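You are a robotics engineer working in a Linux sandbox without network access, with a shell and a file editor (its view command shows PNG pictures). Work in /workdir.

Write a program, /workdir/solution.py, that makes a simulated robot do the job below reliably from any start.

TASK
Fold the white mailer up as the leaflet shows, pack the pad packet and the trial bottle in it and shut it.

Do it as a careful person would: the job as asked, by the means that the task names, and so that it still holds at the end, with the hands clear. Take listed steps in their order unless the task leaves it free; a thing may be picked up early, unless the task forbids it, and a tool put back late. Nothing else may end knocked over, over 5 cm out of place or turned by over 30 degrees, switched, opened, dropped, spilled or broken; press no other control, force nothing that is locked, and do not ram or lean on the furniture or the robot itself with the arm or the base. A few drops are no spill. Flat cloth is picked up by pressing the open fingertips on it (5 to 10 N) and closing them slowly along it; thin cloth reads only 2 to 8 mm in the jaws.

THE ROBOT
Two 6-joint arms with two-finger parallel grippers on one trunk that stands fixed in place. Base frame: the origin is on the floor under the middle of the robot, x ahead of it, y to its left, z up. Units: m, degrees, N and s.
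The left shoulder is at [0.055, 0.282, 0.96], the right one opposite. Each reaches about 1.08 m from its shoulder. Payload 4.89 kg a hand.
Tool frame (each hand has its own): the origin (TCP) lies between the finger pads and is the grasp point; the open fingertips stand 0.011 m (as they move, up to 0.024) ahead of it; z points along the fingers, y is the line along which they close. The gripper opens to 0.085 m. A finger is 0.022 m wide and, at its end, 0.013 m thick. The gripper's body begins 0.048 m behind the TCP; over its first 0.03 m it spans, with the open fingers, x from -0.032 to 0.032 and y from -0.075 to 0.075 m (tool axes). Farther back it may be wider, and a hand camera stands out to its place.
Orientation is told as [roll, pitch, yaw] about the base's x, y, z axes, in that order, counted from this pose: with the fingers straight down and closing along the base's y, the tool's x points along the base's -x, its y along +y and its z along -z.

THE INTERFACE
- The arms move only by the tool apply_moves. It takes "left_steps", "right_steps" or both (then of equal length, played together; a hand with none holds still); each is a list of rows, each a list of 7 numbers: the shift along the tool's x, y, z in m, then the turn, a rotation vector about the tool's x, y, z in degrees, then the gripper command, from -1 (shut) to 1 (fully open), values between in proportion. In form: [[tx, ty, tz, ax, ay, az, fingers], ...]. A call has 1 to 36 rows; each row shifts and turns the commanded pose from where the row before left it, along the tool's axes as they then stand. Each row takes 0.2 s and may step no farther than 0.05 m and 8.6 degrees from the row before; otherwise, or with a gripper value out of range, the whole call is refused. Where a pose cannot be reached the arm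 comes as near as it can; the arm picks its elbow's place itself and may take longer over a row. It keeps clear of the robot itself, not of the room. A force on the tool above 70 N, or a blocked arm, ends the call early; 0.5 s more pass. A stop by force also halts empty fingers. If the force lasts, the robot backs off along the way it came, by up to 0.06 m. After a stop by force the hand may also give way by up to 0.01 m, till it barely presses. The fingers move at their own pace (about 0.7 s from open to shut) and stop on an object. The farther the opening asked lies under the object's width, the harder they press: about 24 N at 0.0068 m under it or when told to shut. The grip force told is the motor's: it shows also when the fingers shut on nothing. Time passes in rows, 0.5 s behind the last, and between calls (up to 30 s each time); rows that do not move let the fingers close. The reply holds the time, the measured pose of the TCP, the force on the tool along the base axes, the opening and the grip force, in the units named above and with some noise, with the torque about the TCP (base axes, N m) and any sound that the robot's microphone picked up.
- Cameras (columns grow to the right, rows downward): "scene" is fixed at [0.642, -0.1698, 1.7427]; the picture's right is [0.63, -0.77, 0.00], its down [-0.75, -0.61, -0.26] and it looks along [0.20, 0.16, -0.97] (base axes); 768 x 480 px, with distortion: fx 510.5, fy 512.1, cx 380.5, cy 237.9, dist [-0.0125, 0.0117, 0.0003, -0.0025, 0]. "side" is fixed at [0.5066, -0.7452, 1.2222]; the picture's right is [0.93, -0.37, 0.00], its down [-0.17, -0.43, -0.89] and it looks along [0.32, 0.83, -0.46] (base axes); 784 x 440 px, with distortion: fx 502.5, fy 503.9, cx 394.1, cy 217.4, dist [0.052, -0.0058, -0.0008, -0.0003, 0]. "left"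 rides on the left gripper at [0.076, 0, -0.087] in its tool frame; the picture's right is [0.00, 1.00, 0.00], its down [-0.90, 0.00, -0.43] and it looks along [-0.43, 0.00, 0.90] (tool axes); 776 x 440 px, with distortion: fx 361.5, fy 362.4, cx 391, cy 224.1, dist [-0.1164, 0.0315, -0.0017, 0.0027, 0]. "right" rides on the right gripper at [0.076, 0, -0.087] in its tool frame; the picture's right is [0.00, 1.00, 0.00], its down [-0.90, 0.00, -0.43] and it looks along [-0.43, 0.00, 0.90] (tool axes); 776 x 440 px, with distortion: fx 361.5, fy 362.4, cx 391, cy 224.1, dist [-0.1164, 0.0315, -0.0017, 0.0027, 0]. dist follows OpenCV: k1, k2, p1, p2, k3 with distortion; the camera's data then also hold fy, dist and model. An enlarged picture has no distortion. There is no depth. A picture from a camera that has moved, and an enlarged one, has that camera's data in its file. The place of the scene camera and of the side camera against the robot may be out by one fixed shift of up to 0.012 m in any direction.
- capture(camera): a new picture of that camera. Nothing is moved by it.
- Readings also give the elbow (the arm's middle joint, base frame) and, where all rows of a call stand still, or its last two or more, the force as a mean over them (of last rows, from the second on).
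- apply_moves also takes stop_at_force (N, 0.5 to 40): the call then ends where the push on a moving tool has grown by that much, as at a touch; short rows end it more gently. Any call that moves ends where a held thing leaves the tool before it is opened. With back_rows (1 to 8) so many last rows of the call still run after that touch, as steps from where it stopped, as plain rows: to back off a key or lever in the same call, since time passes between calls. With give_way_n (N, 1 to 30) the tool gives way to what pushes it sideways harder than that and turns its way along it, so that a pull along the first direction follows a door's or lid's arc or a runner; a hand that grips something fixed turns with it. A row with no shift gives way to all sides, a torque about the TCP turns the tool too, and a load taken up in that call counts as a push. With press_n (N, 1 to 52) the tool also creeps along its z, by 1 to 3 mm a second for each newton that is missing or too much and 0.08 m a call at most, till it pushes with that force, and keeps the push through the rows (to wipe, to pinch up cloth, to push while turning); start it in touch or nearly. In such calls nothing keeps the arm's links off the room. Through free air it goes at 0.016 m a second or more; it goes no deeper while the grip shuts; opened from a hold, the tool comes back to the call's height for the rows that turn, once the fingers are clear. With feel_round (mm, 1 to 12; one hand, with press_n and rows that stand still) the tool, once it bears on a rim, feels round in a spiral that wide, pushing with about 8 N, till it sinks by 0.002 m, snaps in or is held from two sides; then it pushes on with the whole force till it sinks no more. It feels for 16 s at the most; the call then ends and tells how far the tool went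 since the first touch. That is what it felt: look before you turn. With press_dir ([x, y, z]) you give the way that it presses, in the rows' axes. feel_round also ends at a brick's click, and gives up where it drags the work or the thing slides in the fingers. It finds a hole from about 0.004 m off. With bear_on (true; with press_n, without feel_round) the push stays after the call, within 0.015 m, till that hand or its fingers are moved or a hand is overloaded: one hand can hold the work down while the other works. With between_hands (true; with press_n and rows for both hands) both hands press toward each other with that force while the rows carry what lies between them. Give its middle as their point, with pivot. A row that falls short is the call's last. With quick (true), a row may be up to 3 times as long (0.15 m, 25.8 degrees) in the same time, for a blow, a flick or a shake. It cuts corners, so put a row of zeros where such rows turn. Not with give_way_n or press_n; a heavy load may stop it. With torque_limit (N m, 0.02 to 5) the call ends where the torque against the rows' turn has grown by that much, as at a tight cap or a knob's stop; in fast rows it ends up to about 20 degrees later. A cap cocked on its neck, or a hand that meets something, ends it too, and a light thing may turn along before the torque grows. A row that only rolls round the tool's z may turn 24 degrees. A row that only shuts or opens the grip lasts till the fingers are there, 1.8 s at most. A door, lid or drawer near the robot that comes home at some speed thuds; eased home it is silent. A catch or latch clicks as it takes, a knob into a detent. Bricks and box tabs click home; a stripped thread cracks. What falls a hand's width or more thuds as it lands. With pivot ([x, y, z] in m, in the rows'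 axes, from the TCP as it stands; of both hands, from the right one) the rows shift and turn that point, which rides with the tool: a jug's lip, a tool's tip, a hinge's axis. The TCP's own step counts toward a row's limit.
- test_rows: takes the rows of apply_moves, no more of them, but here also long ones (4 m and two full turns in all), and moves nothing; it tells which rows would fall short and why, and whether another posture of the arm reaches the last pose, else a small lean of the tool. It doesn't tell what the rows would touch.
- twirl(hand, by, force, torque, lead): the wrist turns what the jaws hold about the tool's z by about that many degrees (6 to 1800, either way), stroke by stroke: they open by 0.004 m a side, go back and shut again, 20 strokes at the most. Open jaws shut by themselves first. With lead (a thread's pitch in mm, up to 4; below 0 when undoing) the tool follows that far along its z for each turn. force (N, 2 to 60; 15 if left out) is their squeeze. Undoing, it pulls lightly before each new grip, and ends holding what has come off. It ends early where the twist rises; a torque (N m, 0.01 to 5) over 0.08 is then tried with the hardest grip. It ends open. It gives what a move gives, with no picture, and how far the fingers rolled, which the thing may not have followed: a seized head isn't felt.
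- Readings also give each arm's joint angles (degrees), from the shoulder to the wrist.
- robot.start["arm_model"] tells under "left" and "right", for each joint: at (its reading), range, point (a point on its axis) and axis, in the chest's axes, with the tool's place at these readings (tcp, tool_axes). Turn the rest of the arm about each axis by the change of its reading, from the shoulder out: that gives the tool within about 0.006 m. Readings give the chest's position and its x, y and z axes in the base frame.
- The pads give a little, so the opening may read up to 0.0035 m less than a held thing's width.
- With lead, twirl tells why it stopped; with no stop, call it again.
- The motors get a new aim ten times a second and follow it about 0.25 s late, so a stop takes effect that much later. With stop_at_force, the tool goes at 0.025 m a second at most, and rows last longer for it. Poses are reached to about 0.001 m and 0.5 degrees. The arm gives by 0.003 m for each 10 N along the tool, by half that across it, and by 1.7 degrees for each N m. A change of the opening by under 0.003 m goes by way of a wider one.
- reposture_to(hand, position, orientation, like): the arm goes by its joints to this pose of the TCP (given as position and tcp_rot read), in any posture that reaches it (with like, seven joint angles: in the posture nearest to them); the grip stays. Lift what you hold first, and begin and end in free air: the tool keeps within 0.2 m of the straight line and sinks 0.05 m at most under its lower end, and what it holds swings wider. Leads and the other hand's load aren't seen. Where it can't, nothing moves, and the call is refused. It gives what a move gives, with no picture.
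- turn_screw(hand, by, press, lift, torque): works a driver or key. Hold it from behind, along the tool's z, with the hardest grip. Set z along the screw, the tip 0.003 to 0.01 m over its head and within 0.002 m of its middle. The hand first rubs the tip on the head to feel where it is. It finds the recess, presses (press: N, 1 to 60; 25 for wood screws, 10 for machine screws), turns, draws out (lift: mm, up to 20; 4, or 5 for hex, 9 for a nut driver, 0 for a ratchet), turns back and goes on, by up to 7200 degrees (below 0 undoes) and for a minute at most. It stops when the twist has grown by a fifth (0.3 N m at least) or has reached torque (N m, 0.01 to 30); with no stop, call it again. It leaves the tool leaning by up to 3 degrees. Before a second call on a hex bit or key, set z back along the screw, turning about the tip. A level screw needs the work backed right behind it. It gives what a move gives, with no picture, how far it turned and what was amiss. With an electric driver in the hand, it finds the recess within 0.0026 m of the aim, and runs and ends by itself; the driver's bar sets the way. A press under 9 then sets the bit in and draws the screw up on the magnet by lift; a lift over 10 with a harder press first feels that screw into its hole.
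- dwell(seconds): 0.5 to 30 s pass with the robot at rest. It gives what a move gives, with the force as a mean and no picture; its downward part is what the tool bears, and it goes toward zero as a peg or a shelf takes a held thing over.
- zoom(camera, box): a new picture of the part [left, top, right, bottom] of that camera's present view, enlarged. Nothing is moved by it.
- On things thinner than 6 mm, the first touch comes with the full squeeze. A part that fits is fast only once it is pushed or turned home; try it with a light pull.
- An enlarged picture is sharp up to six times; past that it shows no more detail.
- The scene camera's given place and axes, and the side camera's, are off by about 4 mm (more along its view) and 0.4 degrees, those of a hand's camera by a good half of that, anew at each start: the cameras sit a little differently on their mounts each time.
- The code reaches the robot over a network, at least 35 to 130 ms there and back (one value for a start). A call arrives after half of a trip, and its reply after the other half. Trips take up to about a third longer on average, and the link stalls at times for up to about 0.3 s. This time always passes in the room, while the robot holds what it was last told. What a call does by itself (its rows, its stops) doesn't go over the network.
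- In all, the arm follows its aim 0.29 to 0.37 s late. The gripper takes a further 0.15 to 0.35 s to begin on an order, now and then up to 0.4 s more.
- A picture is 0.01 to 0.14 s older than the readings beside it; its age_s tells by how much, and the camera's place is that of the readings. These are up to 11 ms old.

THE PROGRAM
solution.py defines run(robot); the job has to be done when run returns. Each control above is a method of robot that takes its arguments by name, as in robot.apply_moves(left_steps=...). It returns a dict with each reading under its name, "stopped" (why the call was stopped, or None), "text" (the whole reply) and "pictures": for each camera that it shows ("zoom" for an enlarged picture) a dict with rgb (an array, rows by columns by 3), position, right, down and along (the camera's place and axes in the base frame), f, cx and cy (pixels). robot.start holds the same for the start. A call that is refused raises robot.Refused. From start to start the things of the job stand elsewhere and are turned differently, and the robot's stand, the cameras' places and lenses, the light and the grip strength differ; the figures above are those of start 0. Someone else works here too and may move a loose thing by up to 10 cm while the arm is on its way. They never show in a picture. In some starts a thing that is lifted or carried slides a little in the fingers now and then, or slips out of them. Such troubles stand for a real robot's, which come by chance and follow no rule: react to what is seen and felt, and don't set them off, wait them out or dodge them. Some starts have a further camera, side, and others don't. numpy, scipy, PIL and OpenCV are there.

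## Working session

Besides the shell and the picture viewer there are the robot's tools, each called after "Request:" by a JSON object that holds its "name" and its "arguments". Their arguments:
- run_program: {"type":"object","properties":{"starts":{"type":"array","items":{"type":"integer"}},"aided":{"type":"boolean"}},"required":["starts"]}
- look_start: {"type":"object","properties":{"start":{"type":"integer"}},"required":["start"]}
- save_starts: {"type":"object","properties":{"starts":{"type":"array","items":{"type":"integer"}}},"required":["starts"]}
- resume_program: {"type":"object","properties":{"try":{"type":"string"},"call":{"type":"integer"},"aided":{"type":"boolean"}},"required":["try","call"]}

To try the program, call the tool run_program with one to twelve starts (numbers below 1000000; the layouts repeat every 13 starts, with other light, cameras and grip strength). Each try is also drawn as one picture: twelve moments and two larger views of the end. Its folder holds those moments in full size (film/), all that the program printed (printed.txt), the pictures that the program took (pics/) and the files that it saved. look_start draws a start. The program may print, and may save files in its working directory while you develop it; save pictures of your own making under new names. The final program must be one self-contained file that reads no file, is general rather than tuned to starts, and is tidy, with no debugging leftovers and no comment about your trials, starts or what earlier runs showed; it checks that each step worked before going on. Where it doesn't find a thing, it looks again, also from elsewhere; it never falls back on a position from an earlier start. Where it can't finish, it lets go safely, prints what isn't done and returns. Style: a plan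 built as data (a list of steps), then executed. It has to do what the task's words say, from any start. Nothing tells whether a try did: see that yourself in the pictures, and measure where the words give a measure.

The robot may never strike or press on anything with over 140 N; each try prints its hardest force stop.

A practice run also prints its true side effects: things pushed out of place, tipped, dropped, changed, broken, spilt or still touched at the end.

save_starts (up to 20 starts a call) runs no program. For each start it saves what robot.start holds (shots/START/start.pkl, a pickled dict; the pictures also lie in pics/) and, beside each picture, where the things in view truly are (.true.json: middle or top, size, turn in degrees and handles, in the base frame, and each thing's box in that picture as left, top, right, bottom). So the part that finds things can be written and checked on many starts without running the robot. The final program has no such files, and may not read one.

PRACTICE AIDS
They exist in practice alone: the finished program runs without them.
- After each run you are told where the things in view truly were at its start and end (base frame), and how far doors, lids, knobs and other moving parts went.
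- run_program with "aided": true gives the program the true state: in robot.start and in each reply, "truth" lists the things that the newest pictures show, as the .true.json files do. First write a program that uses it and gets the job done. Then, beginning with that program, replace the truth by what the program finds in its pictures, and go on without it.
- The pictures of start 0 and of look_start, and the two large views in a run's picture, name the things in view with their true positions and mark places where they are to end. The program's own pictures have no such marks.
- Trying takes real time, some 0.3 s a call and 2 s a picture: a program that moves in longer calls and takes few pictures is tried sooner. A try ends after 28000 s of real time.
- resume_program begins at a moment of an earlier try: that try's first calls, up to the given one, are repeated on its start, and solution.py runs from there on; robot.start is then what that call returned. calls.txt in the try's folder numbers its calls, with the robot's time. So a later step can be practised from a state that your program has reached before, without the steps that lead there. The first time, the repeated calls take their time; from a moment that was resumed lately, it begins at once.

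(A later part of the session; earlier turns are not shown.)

```bash
cd /workdir; ls; wc -l src/*.py; cat mk.sh; cat src/a_base.py src/b_vision.py
```

```text
__pycache__
dev.py
ex.py
fits
harness.py
lsim.py
mk.sh
mont.py
pics
runs
shots
solution.py
src
start0
states
states2
steps.py
t1.py
t2.py
t3.py
tmp
vis.py
work.py
  188 src/a_base.py
  213 src/b_vision.py
  128 src/c_arms.py
   52 src/d_align.py
  107 src/e_poses.py
  538 src/f_job.py
   38 src/g_plan.py
 1264 total
#!/bin/sh
# mk.sh final | dev [stop] [trace dict]
cd /workdir; cat src/*.py > work.py; cp work.py solution.py
if [ "$1" = dev ]; then echo "STOP=${2:-99}" >> solution.py; echo "TRACE={$3}" >> solution.py; cat harness.py >> solution.py; fi
python3 -m pyflakes work.py 2>/dev/null; python3 -c "import work"
"""Fold a mailer from its flat blank, pack two things in it and shut it.

Lengths are in mm and angles in degrees. Moves at the mailer are given in its own
frame: u to its right, v from the front wall toward the lid, z up from the table.
"""
import re
from collections import namedtuple

import cv2
import numpy as np
from scipy.optimize import least_squares
from scipy.spatial.transform import Rotation

SIDE = {"left": -1, "right": 1}
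OTHER = {"left": "right", "right": "left"}
UP = np.array([0.0, 0.0, 1.0])


class Trouble(Exception):
    """A step did not come out as it should."""


# ---------------------------------------------------------------- geometry

def vec(*values):
    return np.array(values, float)


def cos(angle):
    return np.cos(np.radians(angle))


def sin(angle):
    return np.sin(np.radians(angle))


def unit(vector):
    return np.asarray(vector, float) / np.linalg.norm(vector)


def turn(axis, angle):
    return Rotation.from_rotvec(unit(axis) * np.radians(angle)).as_matrix()


def wrap(angle):
    return (angle + 180) % 360 - 180


def span(first, last, step):
    """Evenly spaced values from first to last, at most step apart."""
    return np.linspace(first, last, int(np.ceil(abs(last - first) / step)) + 1)


def fingertip_lead(width):
    """How far the fingertips stand ahead of the TCP; the fingers swing on links."""
    return np.sqrt(57.5 ** 2 - (width / 2 - 5.7) ** 2) - 33


class Pose(namedtuple("Pose", "point axes width")):
    """A hand's TCP, its tool axes (columns) and its opening."""

    def moved(self, shift):
        return self._replace(point=self.point + shift)

    def raised(self, height):
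        return self.moved(UP * height)

    def backed(self, distance):
        return self.moved(-self.axes[:, 2] * distance)

    def opened(self, width):
        return self._replace(width=width)

    def swung(self, pivot, rotation):
        return Pose(pivot + rotation @ (self.point - pivot), rotation @ self.axes, self.width)


class Frame:
    """A frame placed in the base frame; it lies level until it is swung."""

    def __init__(self, x, y, z, yaw):
        self.origin, self.yaw, self.axes = vec(x, y, z), yaw, turn(UP, yaw)

    def swung(self, pivot, rotation):
        frame = Frame(*(pivot + rotation @ (self.origin - pivot)), self.yaw)
        frame.axes = rotation @ self.axes
        return frame

    def point(self, local):
        return self.origin + np.asarray(local, float) @ self.axes.T

    def local(self, point):
        return (point - self.origin) @ self.axes

    def way(self, *local):
        return self.axes @ vec(*local)

    def pose(self, tip, along=(0, 0, -1), camera=(0, -1, 0), width=0, offset=(0, 0, 0)):
        """The pose with the fingertips' middle (plus offset, in tool axes) at tip."""
        z = unit(along)
        y = unit(np.cross(z, camera))
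        axes = self.axes @ np.column_stack([np.cross(y, z), y, z])
        return Pose(self.point(tip) - axes @ (UP * fingertip_lead(width) + offset), axes, width)


# ---------------------------------------------------------------- the mailer

CARD = 1.5
HALF_WIDTH, HALF_DEPTH, WALL_HEIGHT, LID_DEPTH = 85.5, 53.5, 63.9, 104.8
FRONT_HALF, LID_HALF = 83.4, 77.5
BALANCE_POINT = vec(0, 56, 0)
GOODS = {"pad packet": (80, 55), "trial bottle": (95, 46)}
GOODS_HEIGHT = 20

Panel = namedtuple("Panel", "parent hinge axis outline")


def oblong(u0, u1, v0, v1):
    return [(u0, v0), (u1, v0), (u1, v1), (u0, v1)]


def arc(u, v, radius, first, last):
    return [(u + radius * cos(a), v + radius * sin(a)) for a in span(first, last, 22.5)]


def blank_panels():
    """The panels of the flat blank, each after the one it hangs on."""
    ear = [(83.4, 55), (129, 55), (133, 59), (133, 100), (108, 113.7), (83.4, 115.5)]
    wing = [(77.5, 120), (88, 121.5), (98, 126), (108, 133), (121, 147), (133.3, 163),
            (133.3, 197.5), (77.5, 217)]
    inner = [(154.8, 51.5), (216.5, 48.2), (216.5, 38), (217.9, 37.9), (217.9, 19.1), (216.5, 19)]
    front = [(83.4, -117.2), (83.4, -53.5), (-83.4, -53.5), (-83.4, -117.2)] + arc(0, -117.2, 10.5, 180, 0)
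    flap = [(-73.3, 222.2), (73.3, 222.2)] + arc(51.3, 258.5, 22, 0, 90) + arc(-51.3, 258.5, 22, 90, 180)
    panels = {
        "base": Panel(None, None, None, oblong(-85.5, 85.5, -53.5, 53.5)),
        "front wall": Panel("base", (0, -53.5, 0), (-1, 0, 0), front),
        "back wall": Panel("base", (0, 53.5, 0), (1, 0, 0), oblong(-83.4, 83.4, 53.5, 117.4)),
        "lid": Panel("back wall", (0, 117.4, 0), (1, 0, 0), oblong(-77.5, 77.5, 117.4, 222.2)),
        "flap": Panel("lid", (0, 222.2, 0), (1, 0, 0), flap),
    }
    for side, s in SIDE.items():
        for name, parent, outline in (
                ("front ear", "front wall", [(u, -v) for u, v in ear]),
                ("back ear", "back wall", ear),
                ("wing", "lid", wing),
                ("outer wall", "base", oblong(85.5, 149.9, -54.3, 54.3)),
                ("wall top", f"{side} outer wall", oblong(149.9, 154.8, -52, 52)),
                ("inner wall", f"{side} wall top", inner + [(u, -v) for u, v in inner[::-1]])):
            panels[f"{side} {name}"] = Panel(
                parent, (s * outline[0][0], 0, 0), (0, -s, 0), [(s * u, v) for u, v in outline])
    return panels


def rim_of(outline, spacing=4):
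    """Points along an outline, and the outward normal at each."""
    corners = np.array([(u, v, 0.0) for u, v in outline])
    if cv2.contourArea(corners[:, :2].astype(np.float32), True) < 0:
        corners = corners[::-1]
    points, normals = [], []
    for a, b in zip(corners, np.roll(corners, -1, 0)):
        count = int(np.ceil(np.linalg.norm(b - a) / spacing))
        points += [a + (b - a) * (i + 0.5) / count for i in range(count)]
        normals += [unit(np.cross(b - a, UP))] * count
    return np.array(points), np.array(normals)


PANELS = blank_panels()
RIMS = {name: rim_of(panel.outline) for name, panel in PANELS.items()}


def frame_of(state):
    return Frame(state["x"], state["y"], state["z"], state["yaw"])


def place_panels(state):
    """Each panel's (rotation, shift) for a state: the mailer's place and its hinge angles."""
    frame = frame_of(state)
    placed = {"base": (frame.axes, frame.point(UP * CARD / 2))}
    for name, panel in PANELS.items():
        if panel.parent:
            axes, shift = placed[panel.parent]
            if state.get(name):
                fold = turn(panel.axis, state[name])
                axes, shift = axes @ fold, shift + axes @ (panel.hinge - fold @ panel.hinge)
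            placed[name] = axes, shift
    return placed


# ---------------------------------------------------------------- seeing

TABLE_GUESS = 740
MAP_CORNER, MAP_CELL, MAP_SHAPE = vec(300, -760), 2, (520, 760)


class Picture:
    """A camera picture, with maps of what looks like the table and what like paper."""

    def __init__(self, camera, data):
        self.camera, self.data = camera, data
        self.place = np.array(data["position"]) * 1000
        self.axes = np.array([data["right"], data["down"], data["along"]], float)
        rgb = cv2.GaussianBlur(np.asarray(data["rgb"], np.float32), (0, 0), 0.7)
        warmth = np.log((rgb[..., 0] + 2) / (rgb[..., 2] + 2))
        lit = rgb[..., 0] > 60
        brown = np.clip((warmth - np.percentile(warmth[lit], 92) + 0.5) / 0.3, 0, 1)
        self.brown = (brown * (rgb[..., 0] > 35)).astype(np.float32)
        self.light = rgb[..., 2] / np.median(rgb[..., 2][self.brown > 0.9])
        self.paper = (1 - self.brown) * np.clip((self.light - 1) / 0.6, 0, 1)
        self.backdrop = np.maximum(lit, brown * (rgb[..., 0] > 15)).astype(np.float32)

    def project(self, points, state):
        """Pixels of base-frame points; the state holds each camera's mounting error."""
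        error = vec(*(state.get((self.camera, i), 0) for i in range(6)))
        local = (points - self.place) @ self.axes.T - error[:3]
        local = local - np.cross(np.radians(error[3:]), local)
        depth = np.maximum(local[..., 2], 1)
        x, y = np.clip(local[..., 0] / depth, -2, 2), np.clip(local[..., 1] / depth, -2, 2)
        k1, k2, p1, p2, k3 = self.data.get("dist", np.zeros(5))
        r = x * x + y * y
        bend = 1 + r * (k1 + r * (k2 + r * k3))
        x, y = (x * bend + 2 * p1 * x * y + p2 * (r + 2 * x * x),
                y * bend + p1 * (r + 2 * y * y) + 2 * p2 * x * y)
        return np.stack([self.data["cx"] + self.data["f"] * x,
                         self.data["cy"] + self.data.get("fy", self.data["f"]) * y], -1)

    def scale(self, points):
        """Pixels per mm at these points."""
        return self.data["f"] / np.linalg.norm(points - self.place, axis=-1)

    def shows(self, pixels, margin=4):
        return ((pixels > margin) & (pixels < vec(*self.light.shape[::-1]) - 1 - margin)).all(-1)

    @staticmethod
    def sample(layer, pixels):
        grid = pixels.reshape(len(pixels), -1, 2).astype(np.float32)
        return cv2.remap(layer, grid, None, cv2.INTER_LINEAR).reshape(pixels.shape[:-1])

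    def from_above(self, layer, height, state):
        """A layer laid out on a level map at that height; rows run along x, columns along y."""
        cells = MAP_CORNER + np.moveaxis(np.indices(MAP_SHAPE), 0, -1) * MAP_CELL
        return self.sample(layer, self.project(np.dstack([cells, np.full(MAP_SHAPE, height)]), state))

    def find_steps(self, layer, pixels, normals, reach):
        """Along each normal, where the layer drops most steeply, and by how much."""
        offsets = np.arange(-np.ceil(reach) - 2, np.ceil(reach) + 2.1, 0.5)
        profile = self.sample(layer, pixels[:, None] + normals[:, None] * offsets[:, None])
        drop = profile[:, :-4] - profile[:, 4:]
        best = drop[:, 1:-1].argmax(1) + 1
        before, peak, after = (drop[np.arange(len(best)), best + i] for i in (-1, 0, 1))
        finer = np.clip((after - before) / np.maximum(4 * peak - 2 * before - 2 * after, 1e-6), -0.5, 0.5)
        return pixels + normals * (offsets[best + 2] + finer / 2)[:, None], peak


def rim_points(picture, placed):
    """The rims of all panels, on the faces that the camera sees, and their outward normals."""
    points, normals = [], []
    for name, (axes, shift) in placed.items():
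        face = axes[:, 2] * np.sign((picture.place - shift) @ axes[:, 2]) * CARD / 2
        points.append(RIMS[name][0] @ axes.T + shift + face)
        normals.append(RIMS[name][1] @ axes.T)
    return np.concatenate(points), np.concatenate(normals)


RIM_OWNER = np.concatenate([[name] * len(RIMS[name][0]) for name in PANELS])


def fill_panels(shape, pixels):
    """A mask of the panels, given the pixel of each rim point."""
    mask = np.zeros(shape, np.float32)
    for name in PANELS:
        cv2.fillPoly(mask, [np.round(pixels[RIM_OWNER == name] * 8).astype(np.int32)], 1, shift=3)
    return mask


def silhouette(picture, state):
    return fill_panels(picture.light.shape, picture.project(rim_points(picture, place_panels(state))[0], state))


def match_outline(picture, state, reach):
    """Pair the mailer's expected silhouette with paper edges within reach (mm).

    Gives the rim points' indices, the edges' pixels and normals, and which of them were found.
    """
    points, outward = rim_points(picture, place_panels(state))
    pixels = picture.project(points, state)
    tangent = np.concatenate([np.gradient(pixels[RIM_OWNER == name], axis=0) for name in PANELS])
    normals = tangent[:, ::-1] * (1, -1) / (np.linalg.norm(tangent, axis=1)[:, None] + 1e-9)
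    normals *= np.sign(((picture.project(points + outward, state) - pixels) * normals).sum(1))[:, None]
    cover = fill_panels(picture.light.shape, pixels)
    index = np.flatnonzero(picture.shows(pixels, 8)
                           & (picture.sample(cover, pixels + 3 * normals) < 0.01)
                           & (picture.sample(cover, pixels + 6 * normals) < 0.01)
                           & (picture.sample(cover, pixels - 3 * normals) > 0.99))
    if not len(index):
        return index, np.zeros((0, 2)), np.zeros((0, 2)), np.zeros(0, bool)
    normals = normals[index]
    edges, drop = picture.find_steps(
        picture.light, pixels[index], normals, max(2, reach * np.median(picture.scale(points[index]))))
    inside, outside = edges - 3 * normals, edges + 4 * normals
    found = ((drop > 0.15) & picture.shows(edges) & (picture.sample(picture.backdrop, outside) > 0.8)
             & (picture.sample(picture.brown, inside) < 0.6) & (picture.sample(picture.light, inside) > 0.8))
    return index, edges, normals, found


def fit_mailer(pictures, state, spread, reaches=(10, 5, 2.5, 1.5)):
    """Fit the state's entries named in spread (their expected errors) to the pictures.

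    Gives the new state and the share of the expected silhouette that the pictures bear out.
    """
    prior, sigma = vec(*(state.get(key, 0) for key in spread)), vec(*spread.values())
    values = prior

    def misses(values):
        trial = {**state, **dict(zip(spread, values))}
        placed = place_panels(trial)
        return np.concatenate([
            ((picture.project(rim_points(picture, placed)[0][index], trial) - edges) * normals).sum(1)[found]
            for picture, (index, edges, normals, found) in zip(pictures, matches)])

    for reach in reaches:
        matches = [match_outline(picture, state, reach) for picture in pictures]
        soft = 0.3 + reach / 5
        for _ in range(3):
            miss = misses(values)
            slope = np.column_stack([misses(values + step) - miss for step in np.diag(sigma) * 0.01]) * 100
            weighted = slope.T / (1 + (miss / soft) ** 2)
            values = values - sigma * np.linalg.solve(
                weighted @ slope + np.eye(len(sigma)), weighted @ miss + (values - prior) / sigma)
        state = {**state, **dict(zip(spread, values))}
    expected = sum(len(match[0]) for match in matches)
    return state, (abs(misses(values)) < 1.5).sum() / max(expected, 60)


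def search_mailer(picture, state, yaws):
    """The place and the yaw at which the mailer's silhouette fits the paper in a picture best."""
    cell, radius, border = 2 * MAP_CELL, 70, 24
    evidence = np.pad(picture.from_above(picture.paper - picture.brown, state["z"], state)[::2, ::2], border)
    best = (-np.inf,)
    for yaw in yaws:
        trial = {**state, "yaw": yaw}
        middle = frame_of(trial).point(BALANCE_POINT)
        points = rim_points(picture, place_panels(trial))[0] - picture.place
        cast = picture.place + points * (middle[2] - picture.place[2]) / points[:, 2:]
        shape = fill_panels((2 * radius + 1,) * 2, (cast - middle)[:, 1::-1] / cell + radius)
        ring = cv2.dilate(shape, np.ones((11, 11))) - shape
        score = cv2.matchTemplate(evidence, shape / shape.sum() - ring / ring.sum(), cv2.TM_CCORR)
        spot = MAP_CORNER + (vec(*np.unravel_index(score.argmax(), score.shape)) + radius - border) * cell
        best = max(best, (score.max(), yaw, *(spot - middle[:2] + (state["x"], state["y"]))))
    return {**state, "yaw": best[1], "x": best[2], "y": best[3]}


def paper_share(pictures, state, angles):
    """How much paper shows where panels would stick out if their hinges stood at these angles."""
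    paper = area = 0
    for picture in pictures:
        extra = (silhouette(picture, {**state, **angles}) > cv2.dilate(silhouette(picture, state), np.ones((7, 7))))
        paper += (picture.paper * extra).sum()
        area += ((picture.paper + picture.brown) * extra).sum()
    return paper / max(area, 1)


def find_edge(pictures, state):
    """The table's front edge: its x at y = 0 and its slant. None if too little of it shows."""
    steps = 0
    for picture in pictures:
        behind, before = (cv2.blur(picture.from_above(layer, state["z"], state), (1, 5))
                          for layer in (picture.brown, 1 - picture.brown))
        steps = steps + np.roll(behind, -3, 0) * np.roll(before, 3, 0)
    best = (0,)
    for slant in span(-8, 8, 0.5):
        slope = np.tan(np.radians(slant))
        shear = np.array([[1, 0, 0], [slope, 1, slope * MAP_CORNER[1] / MAP_CELL]])
        lengths = cv2.warpAffine(steps, shear, MAP_SHAPE[::-1]).sum(1) * MAP_CELL
        best = max(best, (lengths.max(), MAP_CORNER[0] + lengths.argmax() * MAP_CELL, slant))
    return best[1:] if best[0] > 250 else None


def find_goods(picture, state):
    """The things to be packed that lie free on the table, by name, each as a frame with u along it."""
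    height = state["z"] + GOODS_HEIGHT / 2
    known = np.maximum(picture.brown, cv2.dilate(silhouette(picture, state), np.ones((5, 5))))
    table = picture.from_above(known, height, state)
    things = cv2.morphologyEx((table < 0.5).astype(np.uint8), cv2.MORPH_OPEN, np.ones((3, 3)))
    found = {}
    for contour in cv2.findContours(things, cv2.RETR_LIST, cv2.CHAIN_APPROX_NONE)[0]:
        cells = contour[:, 0, ::-1]
        if not 2500 < cv2.contourArea(contour) * MAP_CELL ** 2 < 9000 or cv2.contourArea(contour, True) > 0:
            continue
        points = np.column_stack([MAP_CORNER + cells * MAP_CELL, np.full(len(cells), height)])
        _, (a, b), yaw = cv2.minAreaRect(points[:, :2].astype(np.float32))
        frame = Frame(0, 0, state["z"], yaw if a > b else yaw + 90)
        bounds = np.percentile(frame.local(points), (3, 97), axis=0)
        sight = bounds - frame.local(picture.place)
        bounds += vec(1, -1)[:, None] * (abs(sight / sight[:, 2:]) * GOODS_HEIGHT * 0.35 - MAP_CELL / 2)
        middle, size = frame.point(bounds.mean(0)), (bounds[1] - bounds[0])[:2]
        misfit, name = min((np.linalg.norm(size - wanted), name) for name, wanted in GOODS.items())
        if misfit < found.get(name, (14,))[0]:
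            found[name] = misfit, Frame(*middle[:2], state["z"], frame.yaw)
    return {name: frame for name, (_, frame) in found.items()}
```

```bash
cd /workdir; cat src/c_arms.py src/d_align.py
```

```text
# ---------------------------------------------------------------- the arms

FINGERS_DOWN = np.diag([-1.0, 1.0, -1.0])
FULL_OPENING = 85
ROWS_PER_CALL = 36
STIFFNESS = 2.7  # N per mm that an arm gives


def untwisted(along):
    """The tool axes that result from leaning the fingers from straight down to this direction."""
    lean = np.arccos(np.clip(-along[2], -1, 1))
    return Rotation.from_rotvec(np.cross(-UP, along) / np.sinc(lean / np.pi)).as_matrix() @ FINGERS_DOWN


def twist_of(hand, axes):
    """The tool's twist about its fingers, counted within the range of the last joint."""
    x, y, _ = untwisted(axes[:, 2]).T @ axes[:, 0]
    middle = -35 * SIDE[hand]
    return middle + wrap(np.degrees(np.arctan2(y, x)) - middle)


def rotation_between(a, b):
    return np.degrees(Rotation.from_matrix(a.T @ b).as_rotvec())


def between(hand, a, b, step, bend):
    """Poses from a to b, at most step and bend apart."""
    count = max(1, int(np.ceil(np.linalg.norm(b.point - a.point) / step)))
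    twists = twist_of(hand, a.axes), twist_of(hand, b.axes)
    while True:
        shares = np.linspace(0, 1, count + 1)
        axes = [untwisted(unit((1 - k) * a.axes[:, 2] + k * b.axes[:, 2]))
                @ turn(UP, np.interp(k, (0, 1), twists)) for k in shares]
        widest = max(np.linalg.norm(rotation_between(*pair)) for pair in zip(axes, axes[1:]))
        if widest <= bend:
            return [Pose(a.point + k * (b.point - a.point), r, b.width) for k, r in zip(shares, axes)][1:]
        count = int(np.ceil(count * widest / bend))


def from_shoulder(hand, points):
    """The level way to points from the axis of that arm's first joint."""
    return (points - vec(60, -420 * SIDE[hand], 0)) * (1, 1, 0)


def reach_of(hand, points):
    return np.linalg.norm(from_shoulder(hand, points), axis=-1)


class Arms:
    """Moves the hands through poses and keeps the latest readings."""

    def __init__(self, robot):
        self.robot, self.reading, self.heard = robot, robot.start, ""
        self.aim = {hand: self.measured(hand) for hand in SIDE}
        self.aim_weight = dict.fromkeys(SIDE, 50)

    def measured(self, hand):
        turned = Rotation.from_euler("xyz", self.reading[f"{hand}_tcp_rot"], degrees=True)
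        return Pose(vec(*self.reading[f"{hand}_position"]) * 1000, turned.as_matrix() @ FINGERS_DOWN,
                    self.width(hand))

    def width(self, hand):
        return self.reading[f"{hand}_width"] * 1000

    def force(self, hand):
        return vec(*self.reading[f"{hand}_ft_force"])

    def wait(self, seconds):
        self.reading = self.robot.dwell(seconds=seconds)

    def capture(self, *cameras):
        return [Picture(camera, self.robot.capture(camera=camera)["pictures"][camera]) for camera in cameras]

    def move(self, hand, *poses, **options):
        return self.together({hand: poses}, **options)

    def together(self, routes, step=45, bend=8, **options):
        """Move each hand through its poses, all at once. Tell whether a touch ended the move."""
        paths = {}
        for hand, poses in routes.items():
            paths[hand] = [self.aim[hand]]
            for pose in poses:
                paths[hand] += between(hand, paths[hand][-1], pose, step, bend)
        length = max(map(len, paths.values()), default=0)
        paths = {hand: path[1:] + path[-1:] * (length - len(path)) for hand, path in paths.items()}
        for first in range(0, length - 1, ROWS_PER_CALL):
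            stop = self.send({hand: path[first:first + ROWS_PER_CALL] for hand, path in paths.items()}, options)
            if stop and "held thing" in stop:
                row = first + int(re.search(r"row (\d+)", stop).group(1)) - 1
                return self.together({hand: path[row:] for hand, path in paths.items()}, step, bend, **options)
            if stop and "stop_at_force" not in options:
                raise Trouble(f"a move was stopped: {stop}")
            if stop:
                return True
        return False

    def send(self, paths, options):
        """One call of apply_moves; gives the reason if it was stopped."""
        rows = {f"{hand}_steps": [
            [*map(float, (b.point - a.point) @ a.axes / 1000), *map(float, rotation_between(a.axes, b.axes)),
             float(np.clip(2 * b.width / FULL_OPENING - 1, -1, 1))]
            for a, b in zip([self.aim[hand]] + path, path)] for hand, path in paths.items()}
        self.reading = reply = self.robot.apply_moves(**rows, **options)
        self.heard += reply.get("heard") or ""
        short = any("out of reach" in key for key in reply)
        for hand, path in paths.items():
            self.track(hand, path[-1], short or reply["stopped"] or "press_n" in options)
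        if short:
            raise Trouble("a pose is out of reach")
        return reply["stopped"]

    def track(self, hand, aim, interrupted):
        """Keep up with the commanded pose. After an interruption it is averaged anew from readings."""
        if interrupted:
            self.aim_weight[hand] = 0
        if interrupted or np.linalg.norm(self.force(hand)) < 2.5:
            self.aim_weight[hand] += 1
            measured, gain = self.measured(hand), 1 / self.aim_weight[hand]
            nudge = Rotation.from_rotvec(np.radians(rotation_between(aim.axes, measured.axes)) * gain)
            aim = Pose(aim.point + (measured.point - aim.point) * gain, aim.axes @ nudge.as_matrix(), aim.width)
        self.aim[hand] = aim

    def grip(self, hand, width):
        """Set the opening and let the fingers get there."""
        self.move(hand, *[self.aim[hand].opened(width)] * 3)
        return self.width(hand)


# ---------------------------------------------------------------- laying the blank ready

WORK_DEPTH = 64


def pressing_spots():
    """Points (u, v, 0) well inside the blank."""
    card = np.zeros((600, 600), np.uint8)
    for panel in PANELS.values():
        cv2.fillPoly(card, [np.round(np.array(panel.outline)[:, ::-1] + 300).astype(np.int32)], 1)
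    room = cv2.distanceTransform(cv2.morphologyEx(card, cv2.MORPH_CLOSE, np.ones((3, 3))), cv2.DIST_L2, 5)
    return np.array([(u, v, 0) for u in range(-175, 176, 25) for v in range(-80, 246, 25)
                     if room[u + 300, v + 300] > 28])


def plan_drag(blank, bench, obstacles):
    """Plan one drag of the blank toward the bench's frame, by a fingertip of each hand pressed on it.

    Gives the two fingertips' paths as complex numbers in the bench's frame, or None.
    """
    def flat(points):
        local = bench.local(points)
        return local[..., 0] + 1j * local[..., 1]

    def reachable(hand, points):
        reach = reach_of(hand, bench.point(np.stack([points.real, points.imag, 0 * points.real], -1)))
        return ((reach < 890) & (points.imag > 25 - WORK_DEPTH)).all(0)

    middle = flat(blank.point(BALANCE_POINT))
    spots = flat(blank.point(pressing_spots())) - middle
    rim = flat(blank.point(np.concatenate([points[::4] for points, _ in RIMS.values()]))) - middle
    whole_turn, whole_shift = wrap(bench.yaw - blank.yaw), BALANCE_POINT[1] * 1j - middle
    turns = {np.clip(whole_turn, -limit, limit) for limit in (90, 75, 60, 45, 30, 15, 0)}
    choices = [(angle, whole_shift * share) for angle in turns for share in (1, 0.6, 0.3, 0)]
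    for angle, shift in sorted(choices, key=lambda choice: -2 * abs(choice[0]) - abs(choice[1]))[:-1]:
        shares = np.linspace(0, 1, 2 + int(abs(angle) / 6 + abs(shift) / 25))[:, None]
        spin, place = np.exp(1j * np.radians(angle) * shares), middle + shift * shares
        swept, paths = place + spin * rim, place + spin * spots
        gaps = [abs(swept - flat(obstacle)).min(1) for obstacle in obstacles] + [490 - WORK_DEPTH - swept.imag.max(1)]
        if any(gap.min() < min(70, gap[0] - 1) for gap in gaps):
            continue
        left, right = paths[:, reachable("left", paths), None], paths[:, None, reachable("right", paths)]
        slant = abs(np.angle(right - left, deg=True)).max(0)
        apart = abs(right - left)[0]
        cost = abs((left + right)[0] / 2 - middle) + abs(apart - 230) / 2 + slant
        cost[(slant > 48) | (apart < 200)] = np.inf
        if np.isfinite(cost).any():
            i, j = np.unravel_index(cost.argmin(), cost.shape)
            return left[:, i, 0], right[:, 0, j]
    return None
```

```bash
cd /workdir; cat src/e_poses.py src/g_plan.py harness.py
```

```text
# ---------------------------------------------------------------- poses at the mailer

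RIDGE = 6.5
LID_HALFWAY, LID_AJAR = 45, 27


def outward(hand):
    return SIDE[hand], 0, 0


def watch_pose(box, hand, v=0):
    """Above and beside the mailer, from where the hand's camera shows all of it."""
    return box.pose((SIDE[hand] * 185, v, 245), camera=outward(hand), width=FULL_OPENING)


def front_wall_pose(box, hand, roll=0, elevation=90, u=52):
    """Pinching the front wall, with the base rolled up about its back crease."""
    s = SIDE[hand]
    crease = vec(s * u, HALF_DEPTH * (1 - 2 * cos(roll)), CARD / 2 + 2 * HALF_DEPTH * sin(roll))
    wall = vec(0, -cos(elevation), sin(elevation))
    return box.pose(crease + 30 * wall, -wall * cos(20) - vec(s * sin(20), 0, 0), outward(hand))


def back_ear_pose(box, hand, angle):
    """A fingertip low behind a back ear folded by angle, the hand leaning clear of the lid."""
    def by_angle(*values):
        return np.interp(angle, (0, 60, 100, 160), values)

    s, twist = SIDE[hand], by_angle(0, 25, 70, 90)
    ear, behind = vec(s * cos(angle), -sin(angle), 0), vec(s * sin(angle), cos(angle), 0)
    tip = (vec(s * FRONT_HALF, HALF_DEPTH, by_angle(16, 14, 10, 7))
           + by_angle(40, 38, 35, 33) * ear + by_angle(14, 14, 13, 12) * behind)
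    along = -s * by_angle(0.85, 0.8, 0.45, 0.2), by_angle(0, 0.05, 0.25, 0.36), -1
    return box.pose(tip, along, (s * cos(twist), -sin(twist), 0))


def front_ear_pose(box, hand, angle):
    """A fingertip behind a front ear folded by angle."""
    s = SIDE[hand]
    ear, behind = vec(s * cos(angle), sin(angle), 0), vec(s * sin(angle), -cos(angle), 0)
    room = CARD / 2 + 11 * abs(behind[1]) + 13 * abs(behind[0])
    return box.pose(vec(s * FRONT_HALF, -HALF_DEPTH, 22) + 33 * ear + room * behind, (-s * 0.15, 0, -1))


def standing_lid_pose(box, hand, angle, u):
    """A fingertip behind the wing of a lid that stands in line with the back wall at angle."""
    s = SIDE[hand]
    return box.pose((s * u, HALF_DEPTH + 125 * cos(angle) + 9, 125 * sin(angle)), (-s * 1.2, -0.1, -1), outward(hand))


def inner_finger_pose(box, hand, u, z, lean, width, v=-4, pitch=0):
    """At a side wall, by the tip of the finger nearer the middle; the hand leans outward."""
    s = SIDE[hand]
    across = vec(s * cos(lean), 0, -sin(lean))
    return box.pose(vec(s * u, v, z) + across * width / 2, (-s * sin(lean), pitch, -cos(lean)), width=width)


def outer_finger_pose(box, hand, z, lean, width):
    """At a side wall, with the outer finger's tip on the upright wall's face."""
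    return inner_finger_pose(box, hand, 86.3 - width * cos(lean), z + width * sin(lean), lean, width)


def astride_pose(box, hand, u, z, lean):
    """At a side wall: the inner fingertip at u and z, the outer one keeping the wall upright."""
    return inner_finger_pose(box, hand, u, z, lean, (86.3 - u) / cos(lean))


class Lid:
    """The lid raised by angle from shut, on a back wall that is folded up by wall."""

    def __init__(self, box, angle, wall):
        self.box, self.angle = box, angle
        self.hinge = vec(0, HALF_DEPTH + WALL_HEIGHT * cos(wall), CARD / 2 + WALL_HEIGHT * sin(wall))
        self.along, self.inward = vec(0, -cos(angle), sin(angle)), vec(0, -sin(angle), -cos(angle))

    def point(self, u, along, inward=0):
        return self.hinge + vec(u, 0, 0) + along * self.along + inward * self.inward

    def wing_pose(self, hand, fold, lever=30, along=72):
        """A fingertip on the outside of a wing folded by that angle."""
        s = SIDE[hand]
        wing = vec(s * cos(fold), 0, 0) + sin(fold) * self.inward
        outside = vec(s * sin(fold), 0, 0) - cos(fold) * self.inward
        room = CARD / 2 + np.interp(fold, (0, 45, 90, 130), (13, 7, 2, 5))
        tip = self.point(s * LID_HALF, along) + lever * wing + room * outside - 6 * UP
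        return self.box.pose(tip, (-s * cos(20), 0, -sin(20)), UP)

    def pinch_pose(self, hand, width=5.5, u=56, along=55, gap=0):
        """The jaws round the lid's side, one pad at gap from its outer face."""
        side = vec(*outward(hand))
        across = sin(3) * side + cos(3) * self.inward
        fingers = cos(35) * (sin(3) * self.inward - cos(3) * side) - sin(35) * self.along
        tip = self.point(SIDE[hand] * u, along, -CARD / 2 - gap) + across * width / 2
        return self.box.pose(tip, fingers, self.along, width)

    def flap_pose(self, hand, fold):
        """A fingertip's rounded corner on the outside of the flap folded by that angle."""
        slope, lean = self.angle - fold, np.interp(fold, (0, 40), (0, 30))
        flap, outside = vec(0, -cos(slope), sin(slope)), vec(0, sin(slope), cos(slope))
        tip = self.point(SIDE[hand] * 10, LID_DEPTH) + 27 * flap + (5 + CARD / 2) * outside
        return self.box.pose(tip, (0, sin(lean), -cos(lean)), offset=(np.interp(fold, (0, 40), (6, -6)), 0, -5))

    def press_pose(self, hand):
        """A fingertip's rounded corner on top of the lid."""
        return self.box.pose(self.point(SIDE[hand] * 5, 85, -5 - CARD / 2), offset=(6, 0, -5))


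# ---------------------------------------------------------------- the plan

PLAN = [
    ("find the blank and the table's edge", Job.survey),
    ("calibrate the cameras", Job.calibrate),
    *[(f"put the {name} out of the way", Job.put_aside, name) for name in GOODS],
    ("lay the blank ready and grasp its front wall", Job.pinch_front_wall),
    ("raise the front and back walls", Job.raise_walls),
    ("fold the left back ear in", Job.fold_back_ear, "left"),
    ("fold the left front ear in", Job.fold_front_ear, "left"),
    ("draw the box to the table's edge", Job.slide_box, "right", 12),
    ("fold and lock the left side wall", Job.fold_side, "left"),
    ("change hands", Job.hand_over, "right"),
    ("fold the right back ear in", Job.fold_back_ear, "right"),
    ("fold the right front ear in", Job.fold_front_ear, "right"),
    ("fold and lock the right side wall", Job.fold_side, "right"),
    ("slide the box onto the table", Job.slide_box, "left", 95),
    ("let go of the box", Job.let_go, "left"),
    *[(f"pack the {name}", Job.pack, name) for name in GOODS],
    ("take hold of the lid", Job.take_lid),
    ("tuck the wings in", Job.tuck_wings),
    ("tuck the flap in", Job.tuck_flap),
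    ("press the lid shut", Job.press_lid),
    ("square the box up", Job.square_up),
    ("take the hands away", Job.withdraw),
]


def run(robot):
    job = Job(robot)
    for number, (task, step, *arguments) in enumerate(PLAN):
        try:
            step(job, *arguments)
        except (Trouble, robot.Refused) as trouble:
            print(f"Could not {task}: {trouble}.")
            print("Not done:", "; ".join(entry[0] for entry in PLAN[number:]))
            return
    print("The mailer is folded, packed and shut.")
# dev harness, appended to the program in dev builds
import sys as _sys, time as _time, pickle as _pk, glob as _glob, os as _os, traceback as _tb
_sys.path.insert(0,'/workdir')
np.set_printoptions(suppress=True,precision=1,legacy='1.25')
_SH={'left':'L','right':'R','front':'F','back':'B','outer':'o','inner':'i','wall':'w','top':'t','ear':'e','lid':'lid','wing':'wg','tuck':'tuck','flap':''}
class _Spy:
    def __init__(s,r): s.r=r; s.start=r.start; s.Refused=r.Refused; s.T={}; s.n=0; s.t=r.start['t']; s.trace=None
    def __getattr__(s,k):
        def f(**kw):
            r=getattr(s.r,k)(**kw); s.n+=1; s.t=r.get('t',s.t)
            tr=r.get('truth') or []
            if isinstance(tr,dict): tr=tr['things']
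            if k=='capture':
                for t in tr: s.T[t['name']]=t
            if r.get('stopped'): print('   stop',s.n,r['stopped'][:110])
            if r.get('heard'): print('   heard',s.n,r['heard'])
            for q in r:
                if 'reach' in q: print('   ',q,r[q])
            if k=='apply_moves' and not r.get('stopped') and 'press_n' not in kw:
                F=[np.array(r[h+'_ft_force']) for h in SIDE]
                if max(map(np.linalg.norm,F))>14: print('   force',s.n,*F)
            if k=='apply_moves' and s.trace:
                hs=[h for h in SIDE if h+'_steps' in kw]; box=s.job.box; s.T={}
                for c in s.trace if isinstance(s.trace,tuple) else hs[:1]: s.capture(camera=c)
                m=s.T.get('white mailer'); fr=_sys._getframe()
                while fr and not isinstance(fr.f_locals.get('self'),Job): fr=fr.f_back
                print('  .%d L%d'%(s.n,fr.f_lineno if fr else 0),*[(h[0],np.round(box.axes.T@r[h+'_ft_force']),round(r[h+'_width']*1000,1)) for h in hs],*((box.local(np.array(m['centre'])*1000),round(wrap(m['yaw']-box.yaw),1),m['tilt']) if m else ()),_angles(s.T))
            return r
        return f
def _angles(T):
    return ' '.join(''.join(_SH[w] for w in n.split()[2:])+'=%.0f'%T[n]['now'] for n in sorted(T) if abs(T[n].get('now',0))>1.5)
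def run(robot,stop=globals().get('STOP',99)):
    from dev import Kin
    spy=_Spy(robot); spy.job=job=Job(spy); first=0; g=globals()
    st=_pk.load(open('/workdir/shots/0/start.pkl','rb')); kin={h:Kin(st,h) for h in SIDE}
    key=lambda r:np.r_[r['left_position'],r['right_position'],r['t']/3000]
    if robot.start['t']>0:
        S=[_pk.load(open(f,'rb')) for f in sorted(_glob.glob('/workdir/states2/*.pkl'),key=_os.path.getmtime)[::-1]]
        k,first,d,aim,n=min(S,key=lambda s:round(np.linalg.norm(s[0]-key(robot.start))/0.0002))
        print('resume at',first,np.linalg.norm(k-key(robot.start)))
        first=[p[0] for p in PLAN].index(first); spy.n=n
        job.__dict__.update({a:_load(b) for a,b in d.items()}); job.arms.aim={h:job.arms.measured(h).opened(p[2]).moved(-job.arms.force(h)/STIFFNESS*(np.linalg.norm(job.arms.force(h))>2.5)) for h,p in aim.items()}; job.arms.aim_weight=dict.fromkeys(SIDE,1)
    send=Arms.send
    def checked(self,paths,options):
        for h,p in paths.items():
            q=np.delete(self.reading[h+'_joint angles'],2)
            for j,b in enumerate(p):
                q,e=kin[h].ik(b.point/1000,b.axes,q)
                pts=kin[h].fk(q)[2][3:]; edge=(job.bench.origin[0]-64)/1000 if job.bench else .59
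                c=np.hypot(np.maximum(0,edge-pts[:,0]),np.maximum(0,pts[:,2]-0.74)).min()
                if c<0.08: raise RuntimeError('WRIST LOW %s row %d c=%.3f'%(h,j,c))
                if e>0.004: raise RuntimeError('UNREACH %s row %d %s %s e=%.3f'%(h,j,b.point,q,e))
        return send(self,paths,options)
    Arms.send=checked
    fm,ps,fg=fit_mailer,paper_share,find_goods
    def fit(pics,state,spread,*a):
        s,q=fm(pics,state,spread,*a); m=spy.T.get('white mailer'); F=frame_of(s)
        err=(np.r_[-F.local(np.array(m['centre'])*1000)[:2],wrap(s['yaw']-m['yaw'])],'tilt',m['tilt']) if m else ''
        print('   fit #%d q=%.2f'%(spy.n,q),np.array([s[k] for k in('x','y','z','yaw')]),{k:round(s[k]) for k in spread if k in PANELS},'err',*err,'|',_angles(spy.T)); 
        return s,q
    loc=Job.locate
    def locate(self,pics,spread,yaws):
        _pk.dump(([(p.camera,p.data) for p in pics],self.state,spread,yaws,dict(spy.T),self.bench and _save(self.bench)),open('/workdir/fits/%f.pkl'%_time.time(),'wb'))
        return loc(self,pics,spread,yaws)
    Job.locate=locate
    def share(*a): r=ps(*a); print('   share %.2f'%r,a[2]); return r
    def goods(p,s):
        r=fg(p,s)
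        for n,f in r.items():
            t=spy.T.get(n)
            print('   saw',p.camera,n,f.origin[:2],*((((f.origin-np.array(t['centre'])*1000)@turn(UP,t['yaw']))[:2],round(wrap(2*(f.yaw-t['yaw']))/2,1)) if t else ()))
        return r
    g.update(fit_mailer=fit,paper_share=share,find_goods=goods)
    t0=_time.time()
    if first>=6 and 'fold and lock' not in PLAN[first][0]:
        pics=job.arms.capture('scene',*SIDE); job.locate(pics,{**PLACE_SPREAD,'back wall':8},job.state['yaw']+span(-30,30,3))
    for i,(task,step,*args) in list(enumerate(PLAN))[first:stop]:
        job.arms.wait(0.5); r=job.arms.reading
        _pk.dump((key(r),task,{a:_save(b) for a,b in job.__dict__.items() if a!='arms'},{h:tuple(p) for h,p in job.arms.aim.items()},spy.n),open('/workdir/states2/%d_%d_%f.pkl'%(i,spy.n,_time.time()),'wb'))
        print('== %d %s  call %d t=%.1f real=%.0f'%(i,task,spy.n,spy.t,_time.time()-t0),'drift',*[job.box.local(job.box.origin+job.arms.measured(h).point-job.arms.aim[h].point) for h in SIDE],'w %.1f %.1f'%(job.arms.width('left'),job.arms.width('right')))
        spy.trace=globals().get('TRACE',{}).get(i)
        try: step(job,*args)
        except Exception as e:
            print('FAILED',repr(e),[(f.name,f.line[:70]) for f in _tb.extract_tb(e.__traceback__)[1:4]])
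            for c in('scene','left','right'): spy.capture(camera=c)
            print(_angles(spy.T)); return
    print('END',_angles(spy.T),{n:job.box.local(np.array(spy.T[n]['centre'])*1000) for n in GOODS if n in spy.T})
def _save(b):
    if isinstance(b,Frame): return ('F',*b.origin,b.yaw)
    if isinstance(b,dict): return {k:_save(v) for k,v in b.items()}
    return b
def _load(b):
    if isinstance(b,tuple) and b and b[0]=='F': return Frame(*b[1:])
    if isinstance(b,dict): return {k:_load(v) for k,v in b.items()}
    return b
```

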